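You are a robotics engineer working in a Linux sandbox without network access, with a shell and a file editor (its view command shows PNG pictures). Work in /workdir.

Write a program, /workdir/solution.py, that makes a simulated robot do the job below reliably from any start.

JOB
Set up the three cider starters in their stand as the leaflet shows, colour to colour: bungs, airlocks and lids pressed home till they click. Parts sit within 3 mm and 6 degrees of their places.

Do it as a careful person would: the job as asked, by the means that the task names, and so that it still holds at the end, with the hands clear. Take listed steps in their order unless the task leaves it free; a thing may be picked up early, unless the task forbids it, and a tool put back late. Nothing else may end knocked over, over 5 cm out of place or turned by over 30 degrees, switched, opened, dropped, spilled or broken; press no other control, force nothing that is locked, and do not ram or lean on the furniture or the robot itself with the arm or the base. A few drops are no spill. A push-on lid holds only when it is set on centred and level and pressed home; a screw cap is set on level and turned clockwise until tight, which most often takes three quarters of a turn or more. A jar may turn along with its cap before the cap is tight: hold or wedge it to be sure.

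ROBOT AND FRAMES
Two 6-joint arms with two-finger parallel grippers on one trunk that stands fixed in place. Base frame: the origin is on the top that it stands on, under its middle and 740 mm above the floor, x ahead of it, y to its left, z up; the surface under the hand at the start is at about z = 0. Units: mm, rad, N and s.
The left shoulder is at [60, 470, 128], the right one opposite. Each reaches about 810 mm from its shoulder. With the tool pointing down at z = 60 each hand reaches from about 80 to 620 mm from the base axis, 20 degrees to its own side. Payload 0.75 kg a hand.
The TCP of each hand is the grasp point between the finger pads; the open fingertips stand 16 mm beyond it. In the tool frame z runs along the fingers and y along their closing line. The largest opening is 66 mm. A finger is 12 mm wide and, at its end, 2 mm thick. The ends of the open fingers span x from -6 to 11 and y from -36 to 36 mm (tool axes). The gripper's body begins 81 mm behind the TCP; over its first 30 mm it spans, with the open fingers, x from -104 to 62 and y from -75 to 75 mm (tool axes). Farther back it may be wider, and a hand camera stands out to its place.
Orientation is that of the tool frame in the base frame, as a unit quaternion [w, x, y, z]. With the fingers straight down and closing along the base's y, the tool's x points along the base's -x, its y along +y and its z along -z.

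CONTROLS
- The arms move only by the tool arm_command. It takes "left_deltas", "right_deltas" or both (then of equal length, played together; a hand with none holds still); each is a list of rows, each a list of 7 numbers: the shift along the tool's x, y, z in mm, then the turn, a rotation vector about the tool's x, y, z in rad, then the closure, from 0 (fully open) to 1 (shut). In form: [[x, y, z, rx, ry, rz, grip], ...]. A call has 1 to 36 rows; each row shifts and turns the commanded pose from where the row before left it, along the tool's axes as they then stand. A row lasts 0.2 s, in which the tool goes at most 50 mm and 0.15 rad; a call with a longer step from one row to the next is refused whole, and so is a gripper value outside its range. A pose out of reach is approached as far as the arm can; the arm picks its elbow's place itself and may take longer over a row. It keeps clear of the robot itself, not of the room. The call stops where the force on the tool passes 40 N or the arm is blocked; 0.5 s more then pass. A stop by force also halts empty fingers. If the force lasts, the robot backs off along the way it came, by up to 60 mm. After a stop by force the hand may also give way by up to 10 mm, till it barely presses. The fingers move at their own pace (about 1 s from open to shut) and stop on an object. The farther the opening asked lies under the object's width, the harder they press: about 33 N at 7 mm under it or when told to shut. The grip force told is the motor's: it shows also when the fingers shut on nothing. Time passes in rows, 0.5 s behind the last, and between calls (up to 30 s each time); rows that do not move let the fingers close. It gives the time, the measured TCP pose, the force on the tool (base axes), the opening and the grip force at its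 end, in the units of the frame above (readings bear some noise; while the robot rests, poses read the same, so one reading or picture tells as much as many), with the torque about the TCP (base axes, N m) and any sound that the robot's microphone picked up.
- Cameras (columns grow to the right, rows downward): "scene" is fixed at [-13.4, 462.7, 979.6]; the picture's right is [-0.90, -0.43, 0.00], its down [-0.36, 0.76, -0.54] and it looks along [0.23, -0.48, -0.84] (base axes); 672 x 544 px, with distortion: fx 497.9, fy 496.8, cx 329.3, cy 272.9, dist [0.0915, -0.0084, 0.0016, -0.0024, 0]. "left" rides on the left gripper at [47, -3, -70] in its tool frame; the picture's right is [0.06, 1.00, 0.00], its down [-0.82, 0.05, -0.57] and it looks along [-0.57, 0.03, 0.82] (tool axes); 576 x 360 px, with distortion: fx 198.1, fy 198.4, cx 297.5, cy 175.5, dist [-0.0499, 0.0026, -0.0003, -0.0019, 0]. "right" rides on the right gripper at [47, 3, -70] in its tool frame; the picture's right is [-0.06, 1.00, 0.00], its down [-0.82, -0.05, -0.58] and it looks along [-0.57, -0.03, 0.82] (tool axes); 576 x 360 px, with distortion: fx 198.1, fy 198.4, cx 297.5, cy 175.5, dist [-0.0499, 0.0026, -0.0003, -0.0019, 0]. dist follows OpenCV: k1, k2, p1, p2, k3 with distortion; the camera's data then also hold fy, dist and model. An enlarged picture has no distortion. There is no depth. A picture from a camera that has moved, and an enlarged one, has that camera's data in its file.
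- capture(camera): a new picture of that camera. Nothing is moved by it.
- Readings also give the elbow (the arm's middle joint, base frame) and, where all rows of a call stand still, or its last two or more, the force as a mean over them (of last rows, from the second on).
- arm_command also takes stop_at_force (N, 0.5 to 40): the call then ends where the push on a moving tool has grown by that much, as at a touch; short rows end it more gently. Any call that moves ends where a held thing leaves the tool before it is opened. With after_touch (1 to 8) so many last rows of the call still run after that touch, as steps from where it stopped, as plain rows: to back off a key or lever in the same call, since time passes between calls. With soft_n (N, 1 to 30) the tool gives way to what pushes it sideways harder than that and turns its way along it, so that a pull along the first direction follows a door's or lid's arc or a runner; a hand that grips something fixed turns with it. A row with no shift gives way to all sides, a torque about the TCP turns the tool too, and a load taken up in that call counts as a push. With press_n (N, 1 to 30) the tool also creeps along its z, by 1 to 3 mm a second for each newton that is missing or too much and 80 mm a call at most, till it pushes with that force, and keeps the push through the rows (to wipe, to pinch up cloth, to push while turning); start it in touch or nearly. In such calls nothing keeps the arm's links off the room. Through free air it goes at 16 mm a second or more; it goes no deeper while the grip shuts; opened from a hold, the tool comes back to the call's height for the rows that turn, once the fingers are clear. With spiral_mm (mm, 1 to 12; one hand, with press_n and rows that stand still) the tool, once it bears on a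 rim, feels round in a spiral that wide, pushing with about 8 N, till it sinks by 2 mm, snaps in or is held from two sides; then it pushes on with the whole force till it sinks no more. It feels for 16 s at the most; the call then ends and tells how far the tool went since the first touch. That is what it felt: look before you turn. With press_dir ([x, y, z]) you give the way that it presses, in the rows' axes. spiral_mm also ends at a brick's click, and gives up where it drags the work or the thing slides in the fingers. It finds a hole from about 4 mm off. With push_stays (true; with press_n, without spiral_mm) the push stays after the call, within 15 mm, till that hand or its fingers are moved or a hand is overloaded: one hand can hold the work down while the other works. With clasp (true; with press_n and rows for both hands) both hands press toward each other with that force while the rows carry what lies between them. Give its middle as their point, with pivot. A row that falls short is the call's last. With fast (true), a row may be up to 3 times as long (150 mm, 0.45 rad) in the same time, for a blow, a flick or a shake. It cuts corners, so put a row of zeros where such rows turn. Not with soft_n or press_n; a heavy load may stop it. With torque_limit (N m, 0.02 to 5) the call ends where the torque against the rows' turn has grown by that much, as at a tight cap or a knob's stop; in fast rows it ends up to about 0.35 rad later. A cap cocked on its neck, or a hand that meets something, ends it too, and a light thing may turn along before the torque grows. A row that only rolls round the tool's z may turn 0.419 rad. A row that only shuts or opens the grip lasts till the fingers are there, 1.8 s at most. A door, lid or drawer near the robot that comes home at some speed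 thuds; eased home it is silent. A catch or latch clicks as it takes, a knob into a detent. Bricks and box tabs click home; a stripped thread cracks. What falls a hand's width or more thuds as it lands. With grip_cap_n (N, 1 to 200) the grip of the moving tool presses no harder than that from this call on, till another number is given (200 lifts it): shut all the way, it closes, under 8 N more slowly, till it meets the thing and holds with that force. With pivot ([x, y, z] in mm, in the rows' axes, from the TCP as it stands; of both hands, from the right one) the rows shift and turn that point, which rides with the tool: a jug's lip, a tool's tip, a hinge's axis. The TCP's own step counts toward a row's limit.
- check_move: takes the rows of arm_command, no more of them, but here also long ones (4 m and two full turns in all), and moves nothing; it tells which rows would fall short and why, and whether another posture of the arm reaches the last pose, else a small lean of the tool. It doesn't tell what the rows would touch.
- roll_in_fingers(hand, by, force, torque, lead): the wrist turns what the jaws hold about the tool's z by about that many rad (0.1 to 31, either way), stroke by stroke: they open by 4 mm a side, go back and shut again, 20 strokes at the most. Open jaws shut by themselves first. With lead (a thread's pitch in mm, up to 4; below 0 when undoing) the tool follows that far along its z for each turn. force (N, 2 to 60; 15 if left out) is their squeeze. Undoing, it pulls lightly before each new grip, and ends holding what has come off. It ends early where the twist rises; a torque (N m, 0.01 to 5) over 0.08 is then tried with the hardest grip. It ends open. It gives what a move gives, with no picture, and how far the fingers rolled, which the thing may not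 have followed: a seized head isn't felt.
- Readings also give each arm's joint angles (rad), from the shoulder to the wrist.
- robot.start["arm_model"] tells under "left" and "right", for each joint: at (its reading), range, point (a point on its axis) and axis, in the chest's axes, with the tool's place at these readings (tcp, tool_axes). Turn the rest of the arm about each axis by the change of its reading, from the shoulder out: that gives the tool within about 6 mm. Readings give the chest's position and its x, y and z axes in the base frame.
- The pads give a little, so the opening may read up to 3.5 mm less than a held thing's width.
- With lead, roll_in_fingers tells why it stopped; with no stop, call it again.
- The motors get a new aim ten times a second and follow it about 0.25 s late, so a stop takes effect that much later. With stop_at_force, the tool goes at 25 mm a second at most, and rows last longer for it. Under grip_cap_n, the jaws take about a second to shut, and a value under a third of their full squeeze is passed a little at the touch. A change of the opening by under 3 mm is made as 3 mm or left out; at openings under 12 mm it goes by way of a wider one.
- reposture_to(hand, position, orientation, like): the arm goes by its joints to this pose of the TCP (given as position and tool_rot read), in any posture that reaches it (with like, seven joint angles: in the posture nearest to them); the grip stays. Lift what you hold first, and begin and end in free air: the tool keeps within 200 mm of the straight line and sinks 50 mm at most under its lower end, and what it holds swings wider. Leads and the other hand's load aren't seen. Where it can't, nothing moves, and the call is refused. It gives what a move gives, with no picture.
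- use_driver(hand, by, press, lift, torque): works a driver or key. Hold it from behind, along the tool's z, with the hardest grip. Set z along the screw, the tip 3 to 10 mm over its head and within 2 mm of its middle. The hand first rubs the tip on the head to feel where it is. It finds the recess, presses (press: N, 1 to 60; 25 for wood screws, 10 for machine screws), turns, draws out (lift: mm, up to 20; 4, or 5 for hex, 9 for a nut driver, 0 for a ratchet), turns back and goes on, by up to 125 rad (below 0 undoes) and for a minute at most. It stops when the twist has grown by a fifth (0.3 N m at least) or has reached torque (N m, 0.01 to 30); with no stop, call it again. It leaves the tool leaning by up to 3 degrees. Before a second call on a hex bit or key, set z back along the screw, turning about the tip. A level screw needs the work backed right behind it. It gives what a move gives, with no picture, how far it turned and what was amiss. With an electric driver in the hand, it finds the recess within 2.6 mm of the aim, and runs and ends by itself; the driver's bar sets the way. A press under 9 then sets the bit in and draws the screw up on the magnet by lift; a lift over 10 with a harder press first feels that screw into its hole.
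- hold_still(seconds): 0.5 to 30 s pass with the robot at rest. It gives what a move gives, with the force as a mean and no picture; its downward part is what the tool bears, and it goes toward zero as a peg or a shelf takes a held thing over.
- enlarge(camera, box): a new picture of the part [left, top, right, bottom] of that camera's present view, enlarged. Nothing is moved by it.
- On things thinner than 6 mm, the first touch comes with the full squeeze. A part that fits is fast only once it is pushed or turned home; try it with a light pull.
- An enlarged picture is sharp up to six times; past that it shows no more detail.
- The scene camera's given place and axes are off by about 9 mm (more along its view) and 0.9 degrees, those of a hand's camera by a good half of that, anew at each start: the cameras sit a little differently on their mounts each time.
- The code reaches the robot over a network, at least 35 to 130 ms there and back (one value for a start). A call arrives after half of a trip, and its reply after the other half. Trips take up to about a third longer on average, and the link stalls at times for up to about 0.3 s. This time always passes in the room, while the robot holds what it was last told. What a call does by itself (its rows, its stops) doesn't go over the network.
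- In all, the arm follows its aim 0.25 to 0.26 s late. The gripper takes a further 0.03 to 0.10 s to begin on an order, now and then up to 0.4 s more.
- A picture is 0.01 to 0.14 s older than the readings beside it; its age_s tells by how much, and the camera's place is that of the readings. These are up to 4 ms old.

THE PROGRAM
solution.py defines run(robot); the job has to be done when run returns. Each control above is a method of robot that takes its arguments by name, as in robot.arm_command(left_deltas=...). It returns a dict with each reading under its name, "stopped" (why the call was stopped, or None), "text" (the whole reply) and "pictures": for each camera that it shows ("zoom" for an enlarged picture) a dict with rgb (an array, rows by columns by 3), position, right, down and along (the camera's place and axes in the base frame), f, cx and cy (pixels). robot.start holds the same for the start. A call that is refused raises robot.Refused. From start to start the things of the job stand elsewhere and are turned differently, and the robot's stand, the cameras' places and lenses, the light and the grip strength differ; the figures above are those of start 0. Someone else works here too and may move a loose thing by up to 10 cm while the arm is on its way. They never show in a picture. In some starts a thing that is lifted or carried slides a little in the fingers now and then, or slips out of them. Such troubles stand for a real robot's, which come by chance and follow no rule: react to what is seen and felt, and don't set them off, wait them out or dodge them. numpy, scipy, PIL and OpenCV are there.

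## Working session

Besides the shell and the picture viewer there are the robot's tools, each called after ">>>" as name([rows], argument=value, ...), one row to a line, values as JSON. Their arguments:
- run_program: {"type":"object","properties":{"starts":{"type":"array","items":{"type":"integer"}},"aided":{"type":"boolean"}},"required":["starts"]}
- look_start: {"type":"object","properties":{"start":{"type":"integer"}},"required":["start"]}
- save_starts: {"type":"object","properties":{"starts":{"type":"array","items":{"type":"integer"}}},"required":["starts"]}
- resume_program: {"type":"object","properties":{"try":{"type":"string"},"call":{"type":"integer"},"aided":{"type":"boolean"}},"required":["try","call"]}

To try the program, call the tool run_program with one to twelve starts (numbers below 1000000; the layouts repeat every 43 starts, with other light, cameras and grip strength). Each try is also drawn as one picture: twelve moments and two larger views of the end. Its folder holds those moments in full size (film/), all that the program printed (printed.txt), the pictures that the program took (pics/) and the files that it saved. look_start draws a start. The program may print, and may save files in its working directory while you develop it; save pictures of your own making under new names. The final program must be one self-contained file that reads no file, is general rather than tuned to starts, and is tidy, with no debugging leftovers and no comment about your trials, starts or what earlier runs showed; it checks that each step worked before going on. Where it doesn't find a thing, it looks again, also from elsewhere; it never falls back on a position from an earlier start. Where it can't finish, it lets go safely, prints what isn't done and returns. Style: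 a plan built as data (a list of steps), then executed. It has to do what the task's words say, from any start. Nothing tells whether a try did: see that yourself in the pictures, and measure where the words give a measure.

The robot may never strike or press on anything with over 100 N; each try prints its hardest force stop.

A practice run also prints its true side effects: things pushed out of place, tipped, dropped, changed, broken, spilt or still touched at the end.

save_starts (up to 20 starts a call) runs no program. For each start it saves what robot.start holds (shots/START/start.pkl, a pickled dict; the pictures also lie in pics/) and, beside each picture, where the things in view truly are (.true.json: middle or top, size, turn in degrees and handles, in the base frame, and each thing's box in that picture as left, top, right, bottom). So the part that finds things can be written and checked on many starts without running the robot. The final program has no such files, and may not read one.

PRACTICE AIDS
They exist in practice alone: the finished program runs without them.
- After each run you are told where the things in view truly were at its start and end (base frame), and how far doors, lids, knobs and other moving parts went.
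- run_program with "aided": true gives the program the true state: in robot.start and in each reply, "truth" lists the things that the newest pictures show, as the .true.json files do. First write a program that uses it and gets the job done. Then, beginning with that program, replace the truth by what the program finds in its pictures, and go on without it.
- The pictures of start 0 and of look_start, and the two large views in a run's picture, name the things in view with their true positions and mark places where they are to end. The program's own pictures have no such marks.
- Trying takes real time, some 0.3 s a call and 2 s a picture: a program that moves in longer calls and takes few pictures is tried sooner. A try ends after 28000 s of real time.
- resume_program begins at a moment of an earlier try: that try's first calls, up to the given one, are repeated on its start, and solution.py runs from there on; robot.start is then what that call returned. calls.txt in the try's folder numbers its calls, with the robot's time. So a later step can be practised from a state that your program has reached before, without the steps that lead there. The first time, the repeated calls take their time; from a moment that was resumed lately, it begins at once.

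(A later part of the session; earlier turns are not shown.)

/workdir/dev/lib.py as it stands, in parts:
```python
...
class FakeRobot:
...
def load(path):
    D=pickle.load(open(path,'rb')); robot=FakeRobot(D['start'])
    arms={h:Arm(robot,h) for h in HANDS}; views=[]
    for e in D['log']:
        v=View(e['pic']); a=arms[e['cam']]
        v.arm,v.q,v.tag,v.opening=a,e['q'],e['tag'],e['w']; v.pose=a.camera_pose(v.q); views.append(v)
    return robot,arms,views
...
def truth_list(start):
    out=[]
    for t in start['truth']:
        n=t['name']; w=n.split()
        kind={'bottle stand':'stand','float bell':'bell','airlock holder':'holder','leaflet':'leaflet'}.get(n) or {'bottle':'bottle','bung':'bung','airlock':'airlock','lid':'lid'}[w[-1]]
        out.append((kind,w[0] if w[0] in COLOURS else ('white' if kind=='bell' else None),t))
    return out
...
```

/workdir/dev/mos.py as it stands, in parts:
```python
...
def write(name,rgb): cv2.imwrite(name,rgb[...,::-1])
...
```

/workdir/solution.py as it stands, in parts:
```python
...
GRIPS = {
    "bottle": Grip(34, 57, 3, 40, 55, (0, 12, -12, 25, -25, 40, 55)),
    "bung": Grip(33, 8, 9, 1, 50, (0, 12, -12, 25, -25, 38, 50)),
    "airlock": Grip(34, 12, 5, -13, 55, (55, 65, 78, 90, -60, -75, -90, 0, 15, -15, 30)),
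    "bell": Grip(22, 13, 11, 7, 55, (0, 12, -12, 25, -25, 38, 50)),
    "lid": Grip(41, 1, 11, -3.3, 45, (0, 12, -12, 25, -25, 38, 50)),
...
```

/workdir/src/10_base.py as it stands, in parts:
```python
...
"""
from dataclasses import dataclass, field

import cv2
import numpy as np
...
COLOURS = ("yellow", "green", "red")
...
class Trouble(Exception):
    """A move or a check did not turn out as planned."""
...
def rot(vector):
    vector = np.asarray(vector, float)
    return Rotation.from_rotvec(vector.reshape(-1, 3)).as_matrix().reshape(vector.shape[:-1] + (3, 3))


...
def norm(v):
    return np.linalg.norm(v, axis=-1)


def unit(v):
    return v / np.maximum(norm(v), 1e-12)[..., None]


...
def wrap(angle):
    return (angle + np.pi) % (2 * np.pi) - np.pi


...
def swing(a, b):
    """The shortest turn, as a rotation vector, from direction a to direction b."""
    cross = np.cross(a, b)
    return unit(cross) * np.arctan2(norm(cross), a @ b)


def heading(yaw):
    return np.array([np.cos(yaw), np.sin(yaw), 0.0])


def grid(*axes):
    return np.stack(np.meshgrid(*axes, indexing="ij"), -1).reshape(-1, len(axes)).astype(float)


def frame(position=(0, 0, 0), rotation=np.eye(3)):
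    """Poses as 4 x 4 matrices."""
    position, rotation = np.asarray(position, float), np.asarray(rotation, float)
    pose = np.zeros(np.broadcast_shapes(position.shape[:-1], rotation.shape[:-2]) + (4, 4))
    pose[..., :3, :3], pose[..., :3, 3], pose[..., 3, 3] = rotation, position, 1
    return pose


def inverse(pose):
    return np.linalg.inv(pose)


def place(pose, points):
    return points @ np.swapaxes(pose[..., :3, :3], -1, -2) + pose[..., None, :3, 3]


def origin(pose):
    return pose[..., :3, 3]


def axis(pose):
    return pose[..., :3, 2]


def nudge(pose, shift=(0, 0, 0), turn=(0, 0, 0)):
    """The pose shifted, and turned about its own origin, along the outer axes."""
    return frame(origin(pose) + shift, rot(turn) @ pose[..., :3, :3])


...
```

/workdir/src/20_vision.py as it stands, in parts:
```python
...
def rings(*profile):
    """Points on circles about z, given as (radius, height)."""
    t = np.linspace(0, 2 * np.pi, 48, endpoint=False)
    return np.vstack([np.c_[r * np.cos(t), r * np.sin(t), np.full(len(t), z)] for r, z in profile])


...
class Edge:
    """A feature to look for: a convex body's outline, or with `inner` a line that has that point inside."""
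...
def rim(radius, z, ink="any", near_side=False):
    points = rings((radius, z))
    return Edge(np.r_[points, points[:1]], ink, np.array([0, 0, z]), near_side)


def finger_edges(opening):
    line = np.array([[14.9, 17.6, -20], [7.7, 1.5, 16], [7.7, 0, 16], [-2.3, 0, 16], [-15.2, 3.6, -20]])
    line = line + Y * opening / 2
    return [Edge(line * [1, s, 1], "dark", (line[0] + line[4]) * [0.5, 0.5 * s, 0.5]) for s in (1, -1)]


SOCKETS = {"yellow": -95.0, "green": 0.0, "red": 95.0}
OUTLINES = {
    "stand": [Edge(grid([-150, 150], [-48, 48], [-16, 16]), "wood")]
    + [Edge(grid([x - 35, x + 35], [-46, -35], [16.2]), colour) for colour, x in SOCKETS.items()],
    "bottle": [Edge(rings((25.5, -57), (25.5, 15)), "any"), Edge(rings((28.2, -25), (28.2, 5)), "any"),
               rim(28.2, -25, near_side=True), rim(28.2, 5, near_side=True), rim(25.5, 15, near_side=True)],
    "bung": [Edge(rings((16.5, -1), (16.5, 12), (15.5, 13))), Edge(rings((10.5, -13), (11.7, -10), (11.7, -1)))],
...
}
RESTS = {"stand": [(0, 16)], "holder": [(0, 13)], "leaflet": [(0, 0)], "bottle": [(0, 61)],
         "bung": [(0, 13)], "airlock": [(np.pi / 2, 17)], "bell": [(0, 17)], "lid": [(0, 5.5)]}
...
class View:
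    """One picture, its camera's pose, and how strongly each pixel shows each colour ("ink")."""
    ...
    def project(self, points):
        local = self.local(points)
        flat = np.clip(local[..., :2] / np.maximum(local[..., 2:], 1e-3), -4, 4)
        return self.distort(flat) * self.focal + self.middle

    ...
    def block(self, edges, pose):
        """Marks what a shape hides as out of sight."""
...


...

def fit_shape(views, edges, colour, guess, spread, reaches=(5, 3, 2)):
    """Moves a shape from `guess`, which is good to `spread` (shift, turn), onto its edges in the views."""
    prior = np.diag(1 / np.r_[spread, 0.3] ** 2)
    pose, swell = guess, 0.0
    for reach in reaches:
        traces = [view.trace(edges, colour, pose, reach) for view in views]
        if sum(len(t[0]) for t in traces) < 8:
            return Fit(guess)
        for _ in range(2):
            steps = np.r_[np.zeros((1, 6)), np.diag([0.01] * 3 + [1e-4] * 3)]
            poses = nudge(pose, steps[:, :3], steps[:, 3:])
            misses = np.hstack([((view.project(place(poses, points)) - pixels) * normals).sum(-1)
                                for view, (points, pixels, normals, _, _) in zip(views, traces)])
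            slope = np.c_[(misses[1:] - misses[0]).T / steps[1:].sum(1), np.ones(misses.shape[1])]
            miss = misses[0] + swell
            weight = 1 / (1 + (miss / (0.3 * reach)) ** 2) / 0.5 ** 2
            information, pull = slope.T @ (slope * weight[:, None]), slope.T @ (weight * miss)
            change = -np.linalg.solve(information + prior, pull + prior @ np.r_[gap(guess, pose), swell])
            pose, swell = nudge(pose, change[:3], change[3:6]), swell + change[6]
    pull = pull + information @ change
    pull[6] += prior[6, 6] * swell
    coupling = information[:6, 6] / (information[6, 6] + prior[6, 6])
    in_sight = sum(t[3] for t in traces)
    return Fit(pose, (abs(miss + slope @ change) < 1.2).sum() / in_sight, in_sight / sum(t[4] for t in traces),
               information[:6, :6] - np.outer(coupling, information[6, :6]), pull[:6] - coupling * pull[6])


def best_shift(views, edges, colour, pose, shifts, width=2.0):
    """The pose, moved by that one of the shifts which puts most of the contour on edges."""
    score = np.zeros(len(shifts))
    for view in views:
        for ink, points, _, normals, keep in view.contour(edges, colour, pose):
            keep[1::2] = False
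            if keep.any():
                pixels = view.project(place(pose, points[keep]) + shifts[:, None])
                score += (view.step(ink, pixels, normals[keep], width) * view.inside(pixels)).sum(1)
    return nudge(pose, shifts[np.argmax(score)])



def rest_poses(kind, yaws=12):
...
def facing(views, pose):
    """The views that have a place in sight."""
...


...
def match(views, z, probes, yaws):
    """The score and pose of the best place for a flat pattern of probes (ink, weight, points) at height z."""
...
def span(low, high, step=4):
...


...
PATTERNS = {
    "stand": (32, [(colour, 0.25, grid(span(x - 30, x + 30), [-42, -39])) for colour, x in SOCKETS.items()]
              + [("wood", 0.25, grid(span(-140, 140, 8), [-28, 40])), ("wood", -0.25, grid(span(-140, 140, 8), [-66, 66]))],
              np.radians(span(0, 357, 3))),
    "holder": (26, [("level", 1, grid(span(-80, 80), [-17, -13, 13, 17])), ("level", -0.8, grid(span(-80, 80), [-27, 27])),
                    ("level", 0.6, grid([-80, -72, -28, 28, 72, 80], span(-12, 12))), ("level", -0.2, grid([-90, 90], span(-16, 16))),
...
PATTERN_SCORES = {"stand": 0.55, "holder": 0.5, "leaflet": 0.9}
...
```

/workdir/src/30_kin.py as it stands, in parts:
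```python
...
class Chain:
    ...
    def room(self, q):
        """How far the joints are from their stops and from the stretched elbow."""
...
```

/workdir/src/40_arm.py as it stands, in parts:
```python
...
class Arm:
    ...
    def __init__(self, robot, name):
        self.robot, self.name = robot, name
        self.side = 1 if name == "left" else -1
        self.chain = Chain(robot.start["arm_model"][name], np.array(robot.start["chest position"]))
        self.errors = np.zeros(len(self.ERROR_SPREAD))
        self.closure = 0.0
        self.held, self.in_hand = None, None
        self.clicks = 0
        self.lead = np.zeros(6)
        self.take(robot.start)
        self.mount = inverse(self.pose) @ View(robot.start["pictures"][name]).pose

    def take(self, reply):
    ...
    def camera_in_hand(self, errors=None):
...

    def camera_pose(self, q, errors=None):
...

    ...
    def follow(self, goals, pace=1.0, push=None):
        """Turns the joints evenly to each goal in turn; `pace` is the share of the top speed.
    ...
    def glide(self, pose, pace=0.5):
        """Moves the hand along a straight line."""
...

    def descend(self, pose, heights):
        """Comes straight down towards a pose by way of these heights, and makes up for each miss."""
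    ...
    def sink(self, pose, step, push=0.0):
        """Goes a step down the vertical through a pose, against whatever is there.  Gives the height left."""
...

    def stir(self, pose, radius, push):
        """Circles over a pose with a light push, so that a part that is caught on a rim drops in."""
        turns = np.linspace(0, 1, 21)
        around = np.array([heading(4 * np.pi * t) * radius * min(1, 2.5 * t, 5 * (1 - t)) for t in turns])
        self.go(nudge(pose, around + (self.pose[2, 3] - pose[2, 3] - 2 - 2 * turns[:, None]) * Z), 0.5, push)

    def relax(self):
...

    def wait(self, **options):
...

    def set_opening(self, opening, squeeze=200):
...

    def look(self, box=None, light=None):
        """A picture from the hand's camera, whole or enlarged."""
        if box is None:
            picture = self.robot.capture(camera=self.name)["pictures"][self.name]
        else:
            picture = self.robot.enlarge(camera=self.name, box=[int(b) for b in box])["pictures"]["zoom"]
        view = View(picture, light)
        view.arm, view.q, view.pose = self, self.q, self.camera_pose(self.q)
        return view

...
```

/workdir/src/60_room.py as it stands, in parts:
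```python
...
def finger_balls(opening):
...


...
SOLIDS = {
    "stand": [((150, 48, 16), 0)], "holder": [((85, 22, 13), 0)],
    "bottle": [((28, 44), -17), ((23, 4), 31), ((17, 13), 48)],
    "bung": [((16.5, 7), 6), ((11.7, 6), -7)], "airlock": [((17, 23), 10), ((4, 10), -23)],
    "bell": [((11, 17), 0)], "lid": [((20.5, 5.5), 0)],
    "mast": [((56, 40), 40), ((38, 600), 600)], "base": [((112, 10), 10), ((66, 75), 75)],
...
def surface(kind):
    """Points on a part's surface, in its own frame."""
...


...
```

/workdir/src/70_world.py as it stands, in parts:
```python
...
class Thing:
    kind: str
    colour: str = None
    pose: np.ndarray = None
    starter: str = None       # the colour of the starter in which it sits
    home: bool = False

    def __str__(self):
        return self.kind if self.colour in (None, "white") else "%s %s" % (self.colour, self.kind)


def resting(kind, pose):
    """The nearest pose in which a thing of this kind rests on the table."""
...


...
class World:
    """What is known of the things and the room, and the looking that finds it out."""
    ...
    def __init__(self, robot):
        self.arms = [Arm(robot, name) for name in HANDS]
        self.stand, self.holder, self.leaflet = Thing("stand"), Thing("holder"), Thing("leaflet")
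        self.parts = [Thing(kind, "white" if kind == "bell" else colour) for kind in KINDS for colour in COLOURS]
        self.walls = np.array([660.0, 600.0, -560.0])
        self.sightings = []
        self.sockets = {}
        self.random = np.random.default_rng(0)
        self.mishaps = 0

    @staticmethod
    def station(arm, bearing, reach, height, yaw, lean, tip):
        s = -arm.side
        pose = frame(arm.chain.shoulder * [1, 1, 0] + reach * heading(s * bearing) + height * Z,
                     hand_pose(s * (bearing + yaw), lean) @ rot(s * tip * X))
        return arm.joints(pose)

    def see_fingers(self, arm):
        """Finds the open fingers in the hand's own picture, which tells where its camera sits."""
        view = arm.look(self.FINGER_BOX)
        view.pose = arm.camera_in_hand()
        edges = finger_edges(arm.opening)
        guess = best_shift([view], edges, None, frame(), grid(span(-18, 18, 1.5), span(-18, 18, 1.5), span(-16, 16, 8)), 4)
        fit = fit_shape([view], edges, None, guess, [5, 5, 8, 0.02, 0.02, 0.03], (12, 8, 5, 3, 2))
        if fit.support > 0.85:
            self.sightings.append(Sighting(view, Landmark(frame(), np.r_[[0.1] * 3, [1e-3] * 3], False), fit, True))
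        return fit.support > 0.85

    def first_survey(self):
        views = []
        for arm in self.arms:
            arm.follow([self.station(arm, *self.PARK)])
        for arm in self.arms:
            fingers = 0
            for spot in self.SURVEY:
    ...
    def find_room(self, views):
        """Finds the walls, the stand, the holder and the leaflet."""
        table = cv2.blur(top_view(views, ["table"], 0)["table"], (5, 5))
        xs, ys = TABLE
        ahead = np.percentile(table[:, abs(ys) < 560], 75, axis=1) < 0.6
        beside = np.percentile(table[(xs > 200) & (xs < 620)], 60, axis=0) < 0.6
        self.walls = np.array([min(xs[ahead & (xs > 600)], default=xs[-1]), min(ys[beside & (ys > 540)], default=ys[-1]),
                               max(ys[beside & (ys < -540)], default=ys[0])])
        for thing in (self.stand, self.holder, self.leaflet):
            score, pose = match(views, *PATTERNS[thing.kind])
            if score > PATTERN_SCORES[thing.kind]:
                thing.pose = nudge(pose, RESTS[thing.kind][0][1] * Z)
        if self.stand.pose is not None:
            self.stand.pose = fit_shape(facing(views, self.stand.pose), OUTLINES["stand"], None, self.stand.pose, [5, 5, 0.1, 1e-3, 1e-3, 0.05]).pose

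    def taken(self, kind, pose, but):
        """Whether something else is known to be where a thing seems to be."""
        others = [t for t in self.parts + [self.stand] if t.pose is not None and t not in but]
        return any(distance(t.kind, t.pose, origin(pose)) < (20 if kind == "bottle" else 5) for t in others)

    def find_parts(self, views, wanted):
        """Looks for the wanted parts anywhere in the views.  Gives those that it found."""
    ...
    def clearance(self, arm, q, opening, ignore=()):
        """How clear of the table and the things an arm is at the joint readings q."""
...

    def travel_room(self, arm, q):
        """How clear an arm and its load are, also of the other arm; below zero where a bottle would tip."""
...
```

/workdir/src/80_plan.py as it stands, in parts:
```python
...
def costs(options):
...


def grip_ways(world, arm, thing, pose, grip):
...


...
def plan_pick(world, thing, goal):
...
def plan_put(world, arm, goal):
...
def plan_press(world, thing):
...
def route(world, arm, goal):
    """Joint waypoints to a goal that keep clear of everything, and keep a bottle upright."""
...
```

```bash
cd /workdir && python3 - <<'EOF'
p='/workdir/src/20_vision.py'; s=open(p).read()
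s=s.replace('''RESTS = {''','''CLOSE_UPS = dict(OUTLINES, **{
    "stand": OUTLINES["stand"] + [Edge(rim(31, 16).points + [x, 4, 0], "any", np.array([x, 4, 16])) for x in SOCKETS.values()],
    "bottle": [Edge(rings((28, -25), (28, 19)), "any"), rim(12, 61), rim(17, 61)] + OUTLINES["bottle"][2:],
})
HEIGHTS = {"bottle": 69, "bung": 131, "airlock": 157, "bell": 165, "lid": 189}
# What shows of a starter, by its topmost part, over its foot on the table.
COLUMN = Edge(rings((16.5, 130), (17, 144), (17, 190)))
STARTERS = {
    "bottle": [raised(edge, HEIGHTS["bottle"]) for edge in CLOSE_UPS["bottle"]],
    "bung": [raised(OUTLINES["bung"][0], HEIGHTS["bung"]), rim(4.4, 143)],
    "airlock": [COLUMN, rim(14.5, 190), rim(17, 190, near_side=True)],
    "bell": [COLUMN, rim(14.5, 190), rim(17, 190, near_side=True)],
    "lid": [COLUMN, raised(OUTLINES["lid"][0], HEIGHTS["lid"])],
}
RESTS = {''',1)
s=s.replace('''def finger_edges(''','''def raised(edge, z):
    return Edge(edge.points + z * Z, edge.ink, None if edge.inner is None else edge.inner + z * Z, edge.near_side)


def finger_edges(''',1)
s=s.replace('''def fit_shape(views, edges, colour, guess, spread, reaches=(5, 3, 2)):''','''def fit_shape(views, edges, colour, guess, spread, reaches=(5, 3, 2), start=None):''')
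s=s.replace('''    pose, swell = guess, 0.0
''','''    pose, swell = guess if start is None else start, 0.0
''')
s=s.replace('''    return nudge(pose, shifts[np.argmax(score)])


''','''    return nudge(pose, shifts[np.argmax(score)])

''')
open(p,'w').write(s)

p='/workdir/src/40_arm.py'; s=open(p).read()
i=s.index('    def look(self')
s=s[:i]+'''    def look(self, box=None):
        """A picture from the hand's camera, whole or enlarged."""
        if box is None:
            view = self.wide = View(self.robot.capture(camera=self.name)["pictures"][self.name])
        else:
            view = View(self.robot.enlarge(camera=self.name, box=[int(b) for b in box])["pictures"]["zoom"], self.wide.light)
        view.arm, view.q, view.pose = self, self.q, self.camera_pose(self.q)
        return view

    def zoom(self, points):
        """An enlarged picture that holds the given points; the fingers are masked."""
        wide = self.wide
        pixels = wide.project(place(wide.pose @ inverse(self.camera_pose(self.q)), points))
        half = np.clip((np.ptp(pixels, axis=0) / 2 / wide.size).max() + 0.04, 0.12, 0.5) * wide.size
        middle = np.clip((pixels.min(0) + pixels.max(0)) / 2, half, wide.size - half)
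        view = self.look(np.r_[middle - half, middle + half])
        view.ink["blocked"][:] = 0
        view.block([Edge(finger[finger[:, 2] > -40, :3]) for finger in np.split(finger_balls(self.opening), 2)], self.pose)
        return view

    def hold(self, thing, pose):
        """Notes that a thing is between the fingers, at this pose in the hand."""
        along = axis(pose)
        across = unit(np.cross(Y, along))
        self.held, self.in_hand = thing, frame(origin(pose), np.c_[across, np.cross(along, across), along])

    def aim(self, pose):
        """The hand's pose that brings the held thing to a pose with the least turn."""
        now = self.pose @ self.in_hand
        return frame(origin(pose), rot(swing(axis(now), axis(pose))) @ now[:3, :3]) @ inverse(self.in_hand)
'''
s=s.replace('''        self.mount = inverse(self.pose) @ View(robot.start["pictures"][name]).pose
''','''        self.wide = View(robot.start["pictures"][name])
        self.mount = inverse(self.pose) @ self.wide.pose
''')
open(p,'w').write(s)

p='/workdir/src/70_world.py'; s=open(p).read()
s=s.replace('''        view = arm.look(self.FINGER_BOX)''','''        view = arm.look(self.FINGER_BOX)''')
old=s[s.index('        for thing in (self.stand, self.holder, self.leaflet):'):s.index('    def taken(')]
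new='''        for thing in (self.holder, self.leaflet):
            score, pose = match(views, *PATTERNS[thing.kind])
            if score > PATTERN_SCORES[thing.kind]:
                thing.pose = nudge(pose, RESTS[thing.kind][0][1] * Z)
        self.find_stand(views)

    def find_stand(self, views):
        score, pose = match(views, *PATTERNS["stand"])
        if score > PATTERN_SCORES["stand"]:
            pose = nudge(pose, 16 * Z)
            self.move_stand(fit_shape(facing(views, pose), OUTLINES["stand"], None, pose, [5, 5, 0.1, 1e-3, 1e-3, 0.05]).pose)
        return score > PATTERN_SCORES["stand"]

    def move_stand(self, pose):
        self.stand.pose = pose
        for colour, x in SOCKETS.items():
            self.move_starter(colour, place(pose, np.array([[x, 4, -16]]))[0])

    def move_starter(self, colour, foot):
        self.feet[colour] = foot
        for thing in self.starter(colour):
            thing.pose = self.seat(thing.kind, colour)

    def starter(self, colour):
        """The parts that sit in one socket, from the bottom up."""
        return [thing for thing in self.parts if thing.starter == colour]

    def seat(self, kind, colour):
        return frame(self.feet[colour] + HEIGHTS[kind] * Z)

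'''
s=s.replace(old,new).replace('self.sockets = {}','self.feet = {}')
open(p,'w').write(s)
EOF
cat > src/90_job.py <<'EOF'


# --------------------------------------------------------------------- job

@dataclass
class Step:
    """One step of the leaflet, done for all three starters.  Heights are above the part's place."""
    kind: str
    width: float       # of the part between the fingers
    sight: float       # from here the hand's camera sees what takes the part
    entry: float       # here the part first meets what takes it
    let_go: float      # here it is let go
    push: float = 0    # how hard it is pushed before it is let go


PLAN = [
    Step("bottle", width=34, sight=55, entry=24, let_go=0),
    Step("bung", width=33, sight=55, entry=12, let_go=1),
    Step("airlock", width=34, sight=28, entry=20, let_go=1, push=14),
    Step("bell", width=22, sight=78, entry=42, let_go=23),
    Step("lid", width=41, sight=55, entry=6.5, let_go=1),
]


class Job:
    """The skills that carry out the steps."""

    ON_TABLE = np.r_[4, 4, 0.5, 0.005, 0.005, 0.1]
    IN_SOCKET = np.r_[3, 3, 0.6, 0.002, 0.002, 0.002]
    IN_HAND = np.r_[1, 0.7, 1, 0.015, 0.03, 0.015]
    SLID = np.r_[4, 1, 4, 0.03, 0.15, 0.03]
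    HARDEST_PUSH = 36
    TRIES = 6

    def __init__(self, robot):
        self.world = World(robot)

    # Moving about

    def travel(self, arm, goal):
        self.park(self.world.other(arm))
        arm.follow(route(self.world, arm, goal), 0.6 if arm.held else 1.0)
        arm.wait()

    def park(self, arm):
        goal = self.world.station(arm, *World.PARK)
        if abs(arm.q - goal).max() > 0.1:
            arm.follow(route(self.world, arm, goal))

    def let_go(self, arm, opening):
        arm.relax()
        arm.set_opening(opening)
        arm.held = None
        arm.rise()

    # Looking

    def see_part(self, arm, thing, reach):
        """Measures a loose part that should lie within reach of its known place."""
        view, edges = arm.zoom(place(thing.pose, surface(thing.kind))), CLOSE_UPS[thing.kind]
        start = best_shift([view], edges, thing.colour, thing.pose, grid(span(-reach, reach, 1), span(-reach, reach, 1), [0]), 3)
        fit = fit_shape([view], edges, thing.colour, thing.pose, self.ON_TABLE, (8, 5, 3, 2), start)
        if fit.support < 0.5 or fit.in_sight < 0.4:
            self.world.lose(thing)
            raise Trouble("the %s is not where it was" % thing)
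        thing.pose = nudge(resting(thing.kind, fit.pose), (fit.pose[2, 3] - resting(thing.kind, fit.pose)[2, 3]) * Z)
        return fit

    def see_held(self, arm):
        """Measures how the part sits in the hand.  Gives how far it has slid, in mm."""
        thing, before = arm.held, arm.in_hand
        view, edges = arm.zoom(place(arm.pose @ before, surface(thing.kind))), CLOSE_UPS[thing.kind]
        view.pose = arm.camera_in_hand()
        start = best_shift([view], edges, thing.colour, before, grid(span(-3, 3, 0.5), span(-2, 2, 0.5), [0]), 3)
        fit = fit_shape([view], edges, thing.colour, before, self.IN_HAND, (8, 5, 3, 2), start)
        for turn in span(-0.9, 0.9, 0.15) if fit.support < 0.6 else ():
            guess = nudge(before, turn=turn * Y)
            guess = best_shift([view], edges, thing.colour, guess, grid(span(-14, 14, 1), [0], span(-14, 14, 2)), 3)
            other = fit_shape([view], edges, thing.colour, guess, self.SLID, (8, 5, 3, 2))
            if other.support > max(fit.support + 0.05, 0.65) and other.in_sight > 0.4:
                fit = other
        if fit.support > 0.45:
            arm.hold(thing, fit.pose)
        self.last_fit = fit
        return max(norm(origin(arm.in_hand) - origin(before)), 40 * norm(axis(arm.in_hand) - axis(before)))

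    def see_stand(self, arm):
        world, view = self.world, arm.look()
        for thing in world.parts:
            if thing.starter or thing is arm.held:
                view.block([Edge(surface(thing.kind))], thing.pose if thing.starter else arm.pose @ arm.in_hand)
        start = best_shift([view], CLOSE_UPS["stand"], None, world.stand.pose, grid(span(-6, 6, 1), span(-6, 6, 1), [0]))
        fit = fit_shape([view], CLOSE_UPS["stand"], None, world.stand.pose, [4, 4, 0.5, 0.002, 0.002, 0.03], (4, 3, 2), start)
        if fit.support < 0.4:
            world.lose(world.stand)
            raise Trouble("the stand is not where it was")
        world.move_stand(fit.pose)
        return fit

    def see_starter(self, arm, colour):
        """Measures where a starter's top is, and so checks that its topmost part is there."""
        world = self.world
        top = world.starter(colour)[-1]
        foot, edges = frame(world.feet[colour]), STARTERS[top.kind]
        view = arm.zoom(place(foot, np.vstack([edge.points for edge in edges])))
        if arm.held:
            view.block([Edge(rings((size[0], z - size[1]), (size[0], z + size[1]))) for size, z in SOLIDS[arm.held.kind]],
                       arm.pose @ arm.in_hand)
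        start = best_shift([view], edges, colour, foot, grid(span(-7, 7, 0.7), span(-7, 7, 0.7), [0]), 3)
        fit = fit_shape([view], edges, colour, frame(origin(foot) * [1, 1, 0]), self.IN_SOCKET, (8, 5, 3, 2), start)
        self.last_fit = fit
        if fit.support < 0.4:
            raise Trouble("the %s does not sit as it should" % top)
        world.move_starter(colour, origin(fit.pose))
        return view

    def search(self, thing):
        """Looks for a lost thing from one place after another, first near where it was."""
        world, views = self.world, []
        for arm, q in world.lookouts(thing):
            try:
                self.travel(arm, q)
            except Trouble:
                continue
            views.append(arm.look())
            if world.find_stand(views) if thing is world.stand else world.find_parts(views, [thing]):
                return
        raise Trouble("the %s is nowhere to be seen" % thing)

    # Handling

    def pick(self, step, thing, goal):
        way, grip = plan_pick(self.world, thing, goal), GRIPS[thing.kind]
        arm = way.arm
        arm.set_opening(grip.opening)
        self.travel(arm, way.above)
        arm.look()
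        self.see_part(arm, thing, 8)
        arm.descend(thing.pose @ way.hand, (28,))
        arm.wait()
        self.see_part(arm, thing, 3)
        arm.descend(thing.pose @ way.hand, (10, 0))
        arm.set_opening(0, grip.squeeze)
        arm.wait()
        if abs(arm.opening - step.width + 2) > 5:
            raise Trouble("the fingers missed the %s" % thing)
        pose = inverse(arm.pose) @ thing.pose
        arm.hold(thing, frame(origin(pose) * [1, 0, 1], rot(swing(axis(pose), unit(axis(pose) * [1, 0, 1]))) @ pose[:3, :3]))
        self.world.lose(thing)
        arm.rise()
        self.see_held(arm)

    def put(self, step, arm, colour, goal):
        way, thing = plan_put(self.world, arm, goal), arm.held
        self.travel(arm, way.above)
        if self.see_held(arm) > 4:
            raise Trouble("the %s slid in the fingers" % thing)
        if way.pose is goal:
            self.insert(step, arm, colour)
        else:
            arm.descend(arm.aim(way.pose), (25, 10, 4))
            arm.lower(arm.aim(way.pose), -1, 1.0)
            thing.pose = resting(thing.kind, arm.pose @ arm.in_hand)
            self.let_go(arm, GRIPS[thing.kind].opening)

    def insert(self, step, arm, colour):
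        world, thing = self.world, arm.held
        if step.sight < step.let_go + HOVER:
            arm.descend(arm.aim(world.seat(step.kind, colour)), (step.sight + 10, step.sight))
            arm.wait()
        if step.kind == "bottle":
            self.see_stand(arm)
        else:
            self.see_starter(arm, colour)
        hand = arm.aim(world.seat(step.kind, colour))
        arm.descend(hand, [step.entry + h for h in (20, 9, 3) if step.entry + h < step.sight - 3])
        far_enough = step.let_go + min(3.5, (step.entry - step.let_go) / 2)
        clicks = arm.clicks
        for radius in (2, 3.5, None):
            if arm.lower(hand, step.let_go) < far_enough:
                break
            if radius is None:
                raise Trouble("the %s does not go in" % thing)
            arm.stir(hand, radius, 2.0)
        if step.push:
            arm.push_home(hand, step.push, clicks)
        thing.starter, thing.home = colour, arm.clicks > clicks or step.kind not in PRESSES
        thing.pose = world.seat(step.kind, colour)
        self.let_go(arm, step.width + 6 if step.kind == "bell" else GRIPS[step.kind].opening)
        if step.kind == "airlock":
            return
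        self.see_starter(arm, colour)

    def press(self, thing):
        way, grip = plan_press(self.world, thing), PRESSES[thing.kind]
        arm = way.arm
        arm.set_opening(grip.opening)
        self.travel(arm, way.above)
        self.see_starter(arm, thing.starter)
        hand, clicks = thing.pose @ way.hand, arm.clicks
        arm.descend(hand, (22, 10, 1 if grip.squeeze else 5))
        try:
            if grip.squeeze:
                arm.set_opening(0, grip.squeeze)
            arm.push_home(hand, self.HARDEST_PUSH, clicks)
        finally:
            thing.home = arm.clicks > clicks
        self.let_go(arm, grip.opening)
        self.see_starter(arm, thing.starter)
        if not thing.home:
            raise Trouble("the %s does not click" % thing)

    def recover(self, step):
        """After a mishap: finds out what the hands still hold, and takes them up into the clear."""
        for arm in self.world.arms:
            arm.wait()
            if arm.held and abs(arm.opening - step.width + 2) > 6:
                arm.held.last_seen, arm.held = origin(arm.pose), None
            if not arm.held and arm.closure == 1:
                arm.relax()
                arm.set_opening(GRIPS[step.kind].opening)
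            if self.world.travel_room(arm, arm.q[None])[0] < 15:
                arm.rise()

    # The steps

    def order(self, step):
        """The order of the starters in which no part stands in the way of a later one."""
        world = self.world
        parts, known = world.parts, {}

        def cost(colour, before):
            if (colour, frozenset(before)) not in known:
                world.parts = parts + [Thing(step.kind, pose=world.seat(step.kind, other)) for other in before]
                goal = nudge(world.seat(step.kind, colour), step.let_go * Z)
                least = min(costs(grip_ways(world, arm, None, goal, GRIPS[step.kind])).min() for arm in world.arms)
                world.parts, known[colour, frozenset(before)] = parts, min(least, 100)
            return known[colour, frozenset(before)]

        return list(min(permutations(COLOURS), key=lambda order: sum(cost(c, order[:k]) for k, c in enumerate(order))))

    def part_for(self, step, colour):
        seat = origin(self.world.seat(step.kind, colour))
        fitting = [t for t in self.world.parts if t.kind == step.kind and t.colour in (colour, "white") and t.starter in (colour, None)]
        return min(fitting, key=lambda t: (not t.starter, np.inf if t.pose is None else norm(origin(t.pose) - seat)))

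    def fit(self, step, colour):
        """Brings one part home, whatever state it is in.  Tells whether that worked."""
        world, thing = self.world, self.part_for(step, colour)
        world.mishaps = 0
        for _ in range(4 * self.TRIES):
            try:
                goal = nudge(world.seat(step.kind, colour), step.let_go * Z)
                holder = next((arm for arm in world.arms if arm.held), None)
                if thing.home or world.mishaps >= self.TRIES:
                    break
                elif world.stand.pose is None:
                    self.search(world.stand)
                elif holder:
                    self.put(step, holder, colour, goal)
                elif thing.pose is None:
                    self.search(thing)
                elif thing.starter:
                    self.press(thing)
                else:
                    self.pick(step, thing, goal)
            except Trouble as trouble:
                print("%s: %s" % (thing, trouble))
                world.mishaps += 1
                self.recover(step)
        return thing.home

    def do(self, step):
        left = self.order(step)
        for _ in range(2):
            left = [colour for colour in left if not self.fit(step, colour)]
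        return not left


def run(robot):
    job = Job(robot)
    job.world.first_survey()
    for step in PLAN:
        if not job.do(step):
            break
    for arm in job.world.arms:
        job.park(arm)
    print("Not done:", [str(t) for t in job.world.parts if not t.home])
EOF
python3 - <<'EOF'
p='/workdir/src/40_arm.py'; s=open(p).read()
s=s.replace('''    def stir(self''','''    def lower(self, pose, height, push=2.0):
        """Sinks towards a height above a pose until it is there or something bears the hand.  Gives the height left."""
        left = self.pose[2, 3] - pose[2, 3]
        for _ in range(12):
            before, left = left, self.sink(pose, np.clip(left - height, 1, 6), push if left < height + 3 or height < 5 else 0)
            if left < height + 0.7 or before - left < 0.7:
                break
        return left

    def push_home(self, pose, hardest, clicks):
        """Pushes down harder and harder until a click is heard."""
        for push in span(0, hardest, 3.5):
            if self.clicks == clicks:
                self.sink(pose, np.clip(self.pose[2, 3] - pose[2, 3], 1, 1 if push else 6), push)

    def rise(self):
        self.glide(nudge(self.pose, HOVER * Z))
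        self.wait()

    def stir(self''')
open(p,'w').write(s)
p='/workdir/src/10_base.py'; s=open(p).read()
s=s.replace('from dataclasses import dataclass, field\n','from dataclasses import dataclass\nfrom itertools import permutations\n')
open(p,'w').write(s)
p='/workdir/src/70_world.py'; s=open(p).read()
s=s.replace('''    home: bool = False
''','''    home: bool = False
    last_seen: np.ndarray = None
''')
s=s.replace('''    def taken(''','''    @staticmethod
    def lose(thing):
        thing.last_seen, thing.pose = origin(thing.pose), None

    def lookouts(self, thing):
        """Places from which to look for a thing, as (arm, joint readings): the survey's and others near them."""
        found = []
        for scatter in (0, 1):
            for arm in self.arms:
                for spot in self.SURVEY + self.random.normal(size=np.shape(self.SURVEY)) * [0.2, 40, 15, 0.5, 0.15, 0.1] * scatter:
                    q = self.station(arm, *spot)
                    if arm.chain.room(q) > 0.1 and self.clearance(arm, q, 66) > 25 and not self.other(arm).held:
                        local = place(inverse(arm.camera_pose(q)), np.zeros((1, 3)) + (0 if thing.last_seen is None else thing.last_seen * [1, 1, 0]))[0]
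                        found.append((norm(local) + 500 * norm(unit(local) - unit(np.array([0, -0.35, 1]))) + 100 * scatter, arm, q))
        return [f[1:] for f in sorted(found, key=lambda f: f[0])]

    def taken(''')
open(p,'w').write(s)
EOF
cat > dev/simplan.py <<'EOF'
exec(open('/workdir/dev/lib.py').read())
import json,os
def layout(st):
    s=pickle.load(open(f'/workdir/shots/{st}/start.pkl','rb')); T={}
    def add(things):
        for k,c,t in truth_list(dict(truth=things)): T.setdefault((k,c,tuple(t['centre'][:2]) if k=='bell' else 0),t)
    for f in glob.glob(f'/workdir/shots/{st}/pics/*.true.json'): add(json.load(open(f))['things'])
    return s,T
def world_of(st):
    s,T=layout(st); job=Job(FakeRobot(s)); w=job.world; w.walls=np.array([690,620,-570.])
    for (k,c,_),t in T.items():
        pose=frame(t['centre'],rot(np.radians(t['yaw'])*Z)@rot(np.radians(t['tilt'])*Y))
        if k=='stand': w.move_stand(pose)
        elif k=='holder': w.holder.pose=pose
        elif k=='leaflet':
            yaw=wrap(np.radians(t['yaw'])*2)/2; yaw=yaw if abs(yaw)<.8 else wrap(2*(yaw+np.pi/2))/2
            w.leaflet.pose=frame(np.array(t['centre'])*[1,1,0]-46*heading(yaw),rot(yaw*Z))
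        else: next(p for p in w.parts if (p.kind,p.colour)==(k,c) and p.pose is None).pose=pose
    for a in w.arms: a.q=w.station(a,*w.PARK)
    return job,w
def lean_of(way): return int(round(np.degrees(np.arctan2(-way.hand[2,0],-way.hand[2,2]))))
def sim(st):
    job,w=world_of(st); out=[]; t0=time.time(); miss=[str(t) for t in w.parts if t.pose is None]; wp=[]
    def go(a,q):
        o=w.other(a); pk=w.station(o,*w.PARK)
        if abs(o.q-pk).max()>.1: wp.append(len(route(w,o,pk))); o.q=pk
        wp.append(len(route(w,a,q))); a.q=q
    for step in PLAN:
        line=[]
        for c in job.order(step):
            t=job.part_for(step,c); goal=nudge(w.seat(step.kind,c),step.let_go*Z); txt=c[0]+':'
            try:
              if t.pose is None: txt+='?'
              else:
                for leg in range(3):
                    way=plan_pick(w,t,goal); a=way.arm; a.opening=GRIPS[t.kind].opening; go(a,way.above); a.hold(t,inverse(way.hand)); t.pose=None; a.opening=step.width
                    put=plan_put(w,a,goal); txt+='%s%d(%.0f,%.0f)'%(a.name[0].upper(),lean_of(way),way.cost,put.cost); go(a,put.above); a.held=None; a.opening=GRIPS[t.kind].opening
                    t.pose=put.pose
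                    if put.pose is goal: break
                    txt+='>'
                else: txt+='LOOP'
              t.starter=c; t.pose=w.seat(step.kind,c)
              if step.kind in PRESSES:
                way=plan_press(w,t); txt+='p%s%d(%.0f)'%(way.arm.name[0],lean_of(way),way.cost); way.arm.opening=PRESSES[t.kind].opening; go(way.arm,way.above)
            except Trouble as e:
                txt+=' FAIL %s %s'%(e,None if t.pose is None else origin(t.pose)); t.starter=c; t.pose=w.seat(step.kind,c)
                for a in w.arms: a.held=None; a.q=w.station(a,*w.PARK)
            line.append(txt)
        out.append('  %-8s'%step.kind+'  '.join(line))
    return 'start %d stand %s %.0fs waypoints max %d %s\n'%(st,origin(w.stand.pose)[:2],time.time()-t0,max(wp),miss)+'\n'.join(out)
if __name__=='__main__':
    from multiprocessing import Pool
    with Pool(2) as p:
        for r in p.imap(sim,[int(a) for a in sys.argv[1:]]): print(r)
EOF
export OMP_NUM_THREADS=1 OPENBLAS_NUM_THREADS=1; python3 dev/simplan.py 0 1 2 3
```

```text
start 0 stand [ 218. -155.] 14s waypoints max 3 []
  bottle  y:L38(1,1)  r:L38(0,1)  g:L38(1,1)
  bung    y:R25(1,1)pr12(1)  r:R12(1,0)pr12(0)  g:R25(1,1)pr12(0)
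  airlock y:R55(1,2)pr12(0)  g:R90(1,2)pr12(0)  r:R55(0,1)pr12(0)
  bell    y:R12(1,1)  g:R0(0,1)  r:R38(1,2)
  lid     y:R0(0,0)pr12(2)  g:R0(0,0)pr12(2)  r:R0(0,0)pr12(2)
start 1 stand [427.  84.] 12s waypoints max 3 []
  bottle  y:L25(0,1)  g:L0(0,0)  r:L0(-0,0)
  bung    y:L25(1,1)pr25(2)  g:L12(0,1)pl12(1)  r:L0(0,1)pl12(1)
  airlock y:L105(1,2)pr25(2)  g:R55(1,2)pl12(1)  r:R65(1,2)pl12(0)
  bell    y:R38(1,2)  g:L25(1,2)  r:L25(1,2)
  lid     y:R38(1,1)pr38(4)  g:R50(2,2)pl12(2)  r:L38(2,1)pl12(2)
start 2 stand [211.  81.] 15s waypoints max 2 []
  bottle  r:L0(-0,0)  g:L0(-0,0)  y:L12(0,0)
  bung    y:L0(0,0)pl12(1)  g:L0(0,0)pl12(1)  r:L0(0,1)pl12(1)
  airlock r:R55(0,2)pl12(0)  g:R65(1,2)pl12(0)  y:R90(1,2)pl12(0)
  bell    y:L0(1,1)  g:L12(1,1)  r:L0(1,1)
  lid     y:R25(1,1)pl12(2)  g:R25(1,1)pl12(2)  r:R38(1,1)pl12(2)
start 3 stand [383. 128.] 11s waypoints max 2 []
  bottle  y:L0(0,-0)  r:L25(1,0)  g:L-25(1,1) FAIL no clear way for the left arm None
  bung    y:L-12(-0,0)pl12(1)  g:L0(0,1)pl12(1)  r:L12(0,1)pl12(1)
  airlock y: FAIL no way to move the yellow airlock [500. -19.  17.]  r:R55(1,2)pl12(1)  g:R55(1,2)pl12(0)
  bell    y:L25(3,2)  g:R50(2,2)  r:R38(1,2)
  lid     y:L12(1,1)pl12(2)  g:L38(2,1)pl12(2)  r:L12(1,2)pl25(3)
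```

```bash
cd /workdir && export OMP_NUM_THREADS=1 OPENBLAS_NUM_THREADS=1; python3 dev/simplan.py 4 5 6 7 8 9 10 11 12 13 14 15 16 17 18 19
```

```text
start 4 stand [381. 190.] 14s waypoints max 3 []
  bottle  y:L0(0,0)  r:L12(0,0)  g:L0(-0,0)
  bung    y:L-12(0,1)pl12(1)  g:L0(0,0)pl12(1)  r:L0(0,0)pl12(0)
  airlock y:R55(2,2)pl12(1)  g:L90(1,1)pl12(0)  r:R90(1,1)>L55(1,2)pl12(0)
  bell    y:L0(1,1)  g:L0(0,1)  r:L38(1,2)
  lid     y:L12(1,1)pl12(2)  r:L25(1,1)pl12(2)  g:L12(1,1)pl12(2)
start 5 stand [375.  86.] 17s waypoints max 3 []
  bottle  y:L0(-0,-0)  r:L12(-0,0)  g:L0(-0,0)
  bung    y:L0(0,0)pl12(1)  g:L12(1,1)pl12(1)  r:L12(0,2)pr12(1)
  airlock g:R55(1,2)pl12(1)  y:R105(1,4)pl12(0)  r: FAIL no way to move the red airlock [488.  19.  17.]
  bell    y:R0(0,0)>L0(0,1)  g:R38(1,2)  r:R25(0,2)
  lid     y:R0(1,1)>L12(1,1)pl12(2)  g:L12(1,1)pl12(2)  r:R25(1,1)pr25(3)
start 6 stand [329.  21.] 12s waypoints max 2 []
  bottle  y:L12(0,1)  r:L0(-0,0)  g:L12(1,0)
  bung    y:L25(1,1)pl25(2)  g:L12(0,1)pl12(1)  r:R12(0,1)pl12(1)
  airlock y:R90(1,2)pl25(1)  g:R90(1,2)pl12(1)  r:R55(1,2)pl12(1)
  bell    y:R38(1,2)  g:R25(1,2)  r:R12(0,1)
  lid     y:R38(1,1)pl25(3)  g:R25(1,1)pl12(2)  r:R12(1,1)pl12(2)
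start 7 stand [364.  39.] 14s waypoints max 2 []
  bottle  r:L25(1,1)  g:L0(0,0)  y:L0(0,0)
  bung    y:L0(0,1)pl12(1)  g:L12(0,1)pl12(1)  r:L25(1,1)pr12(1)
  airlock g:R55(1,2)pl12(1)  r:R90(1,2)pr12(1)  y: FAIL no way to move the yellow airlock [467. -24.  17.]
  bell    y:R25(1,1)>L0(0,1)  g:L12(1,1)  r:R12(0,1)
  lid     y:R50(2,2)pl12(2)  g:L12(1,1)pl12(2)  r:R12(1,1)pr12(2)
start 8 stand [264.  14.] 18s waypoints max 3 []
  bottle  y:L25(0,1)  g:L0(-0,0)  r:L0(0,-0)
  bung    y:R0(1,0)pr12(1)  g:L0(0,1)pl12(1)  r:L0(0,0)pl12(1)
  airlock y:R90(1,1)pr12(0)  g:R55(1,2)pl12(1)  r:R65(1,2)pl12(0)
  bell    y:R12(1,1)  g:R12(0,1)  r:R38(1,2)
  lid     y:R12(1,1)pr12(2)  g:R12(1,1)pl12(2)  r:L25(1,1)pl12(2)
start 9 stand [361. 171.] 19s waypoints max 3 []
  bottle  y:L0(1,-0)  r:L0(0,0)  g:L12(0,0)
  bung    g:L0(0,0)pl12(1)  r:L0(0,1)pl12(1)  y:L0(0,0)pl12(0)
  airlock y:R90(1,1)>L55(1,2)pl12(0)  r:R55(1,2)pl12(1)  g:R120(2,1)>L55(1,2)pl12(0)
  bell    y:L0(0,1)  g:L0(1,1)  r:L12(1,1)
  lid     g:L25(2,1)pl12(2)  r:R38(1,1)pl12(2)  y:L25(2,1)pl12(2)
start 10 stand [308.  69.] 16s waypoints max 2 []
  bottle  y:L12(0,0)  r:L0(-0,-0)  g:L0(-0,0)
  bung    y:L12(0,1)pl12(1)  g:L0(0,1)pl12(1)  r:L0(0,0)pl12(1)
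  airlock y:R55(1,2)pl12(1)  g:R90(1,2)pl12(0)  r:R55(1,2)pl12(0)
  bell    g:L12(1,1)  r:R25(1,2)  y:R38(1,2)
  lid     y:R38(1,1)pl12(2)  g:R25(1,1)pl12(2)  r:R25(1,1)pl12(2)
start 11 stand [380. 150.] 18s waypoints max 2 []
  bottle  y:L0(-0,-0)  r:L0(0,0)  g:L0(0,0)
  bung    y:L0(0,0)pl12(1)  g:L0(0,1)pl12(1)  r:L38(1,1)pl12(1)
  airlock y:R90(1,1)>L90(1,1)pl12(0)  r:R120(2,1)>R55(1,2)pl12(1)  g:L55(1,2)pl12(0)
  bell    y:R12(1,1)>L0(0,1)  g:L38(2,2)  r:R38(1,2)
  lid     y:L25(1,1)pl12(2)  g:L12(1,1)pl12(2)  r:L12(1,1)pl12(2)
start 12 stand [402.  50.] 13s waypoints max 2 []
  bottle  y:L0(-0,0)  r:L25(0,1)  g:L12(0,0)
  bung    y:L0(0,1)pl12(1)  g:L12(0,1)pl12(1)  r:L25(1,1)pr12(1)
  airlock g:R55(1,2)pl12(1)  y:L78(2,2)pl12(1)  r:R90(1,2)pr12(1)
  bell    y:L12(1,1)  g:R38(1,2)  r:R25(1,2)
  lid     y:L38(2,1)pl12(2)  g:L12(1,1)pl25(3)  r:R25(2,1)pr25(3)
start 13 stand [247. 120.] 14s waypoints max 3 []
  bottle  y:L0(0,-0)  r:L-12(1,-0)  g:L38(2,1)
  bung    y:L0(0,0)pl12(0)  g:L-12(0,0)pl12(0)  r:L0(0,1)pl12(1)
  airlock y:R55(1,2)pl12(0)  r:R105(1,2)pl12(0)  g:L90(1,1)pl12(0)
  bell    y:L0(0,1)  g:R38(1,2)  r:R38(1,2)
  lid     y:R38(1,1)pl12(2)  g:R38(1,1)pl12(2)  r:R38(1,1)pl12(2)
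start 14 stand [380. -50.] 17s waypoints max 2 []
  bottle  y:L12(0,0)  r:R12(0,0)  g:L25(0,1)
  bung    y:R25(2,1)pl12(1)  g:L25(1,1)pr12(1)  r:L-12(1,0)>R12(1,1)pr12(1)
  airlock y:R65(2,2)pl12(1)  g:R55(1,2)pr12(1)  r:R55(1,2)pr12(0)
  bell    y:R38(1,2)  g:R12(0,1)  r:R0(0,1)
  lid     y:L25(2,1)pl12(3)  g:R12(1,1)pr12(2)  r:R12(1,1)pr12(2)
start 15 stand [401. 101.] 20s waypoints max 2 []
  bottle  g:L0(-0,0)  r:L12(0,1)  y:L12(1,0)
  bung    y:L0(1,1)pl12(1)  g:L12(0,1)pl12(1)  r:L12(0,1)pl12(1)
  airlock g:R105(1,5)pl12(1)  y:R90(0,1)>L55(1,2)pl12(1)  r:R90(1,2)pl12(1)
  bell    y:R-12(-0,0)>L0(0,1)  g:R50(1,2)  r:R25(0,2)
  lid     y:R-12(0,1)>L12(1,1)pl12(2)  g:L12(1,1)pl12(2)  r:L25(1,1)pl25(3)
start 16 stand [380. 150.] 17s waypoints max 3 []
  bottle  y:L-12(1,-0)  r:L0(-0,0)  g:L12(0,0)
  bung    y:L0(1,0)pl12(1)  g:L0(0,1)pl12(1)  r:L12(1,1)pl12(1)
  airlock y:L90(1,1)pl12(0)  r:R55(1,2)pl12(1)  g:R90(1,3)pl12(0)
  bell    y:L12(1,1)  g:L12(2,1)  r:L25(2,2)
  lid     y:R-12(0,1)>L12(1,1)pl12(2)  g:L12(1,1)pl12(2)  r:L12(1,1)pl12(2)
start 17 stand [403.   1.] 14s waypoints max 2 []
  bottle  y:L0(-0,0)  r:L38(1,1) FAIL no clear way for the left arm None  g:L12(0,1)
  bung    y:L0(0,1)pl12(1)  g:L25(1,1)pl25(2)  r:R12(1,1)pr12(1)
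  airlock y:R55(2,2)pl12(1)  g:R55(1,2)pl25(1)  r:R65(3,2)pr12(1)
  bell    y:L12(1,1)  g:R25(2,2)  r:R12(1,1)
  lid     y:R50(1,2)pl12(2)  g:R25(1,1)pl25(3)  r:R12(1,1)pr12(2)
start 18 stand [218. 128.] 16s waypoints max 2 []
  bottle  y:L0(-0,-0)  r:L0(-0,-0)  g:L0(-0,-0)
  bung    y:L0(0,0)pl12(0)  g:L0(1,0)pl12(0)  r:L0(1,0)pl12(1)
  airlock y:R55(1,2)pl12(0)  r:L90(1,1)pl12(0)  g:R90(1,2)pl12(0)
  bell    y:L0(1,1)  g:L12(1,1)  r:L25(1,2)
  lid     y:R38(1,1)pl12(2)  g:R38(1,1)pl12(2)  r:L12(1,1)pl12(2)
start 19 stand [423. 127.] 16s waypoints max 2 []
  bottle  y:L12(0,0)  r:L12(0,1)  g:L0(-0,0)
  bung    y:L0(0,0)pl12(1)  g:L12(1,1)pl12(1)  r:L25(1,1)pl25(1)
  airlock r:R55(1,2)pl25(1)  g:R78(1,2)pl12(1)  y:R90(1,4)pl12(0)
  bell    y:L12(1,1)  g:R-12(0,0)>L12(1,1)  r:R38(1,2)
  lid     y:R-12(0,1)>L12(1,1)pl12(2)  g:L25(1,1)pl12(2)  r:R38(1,1)pl25(3)
```

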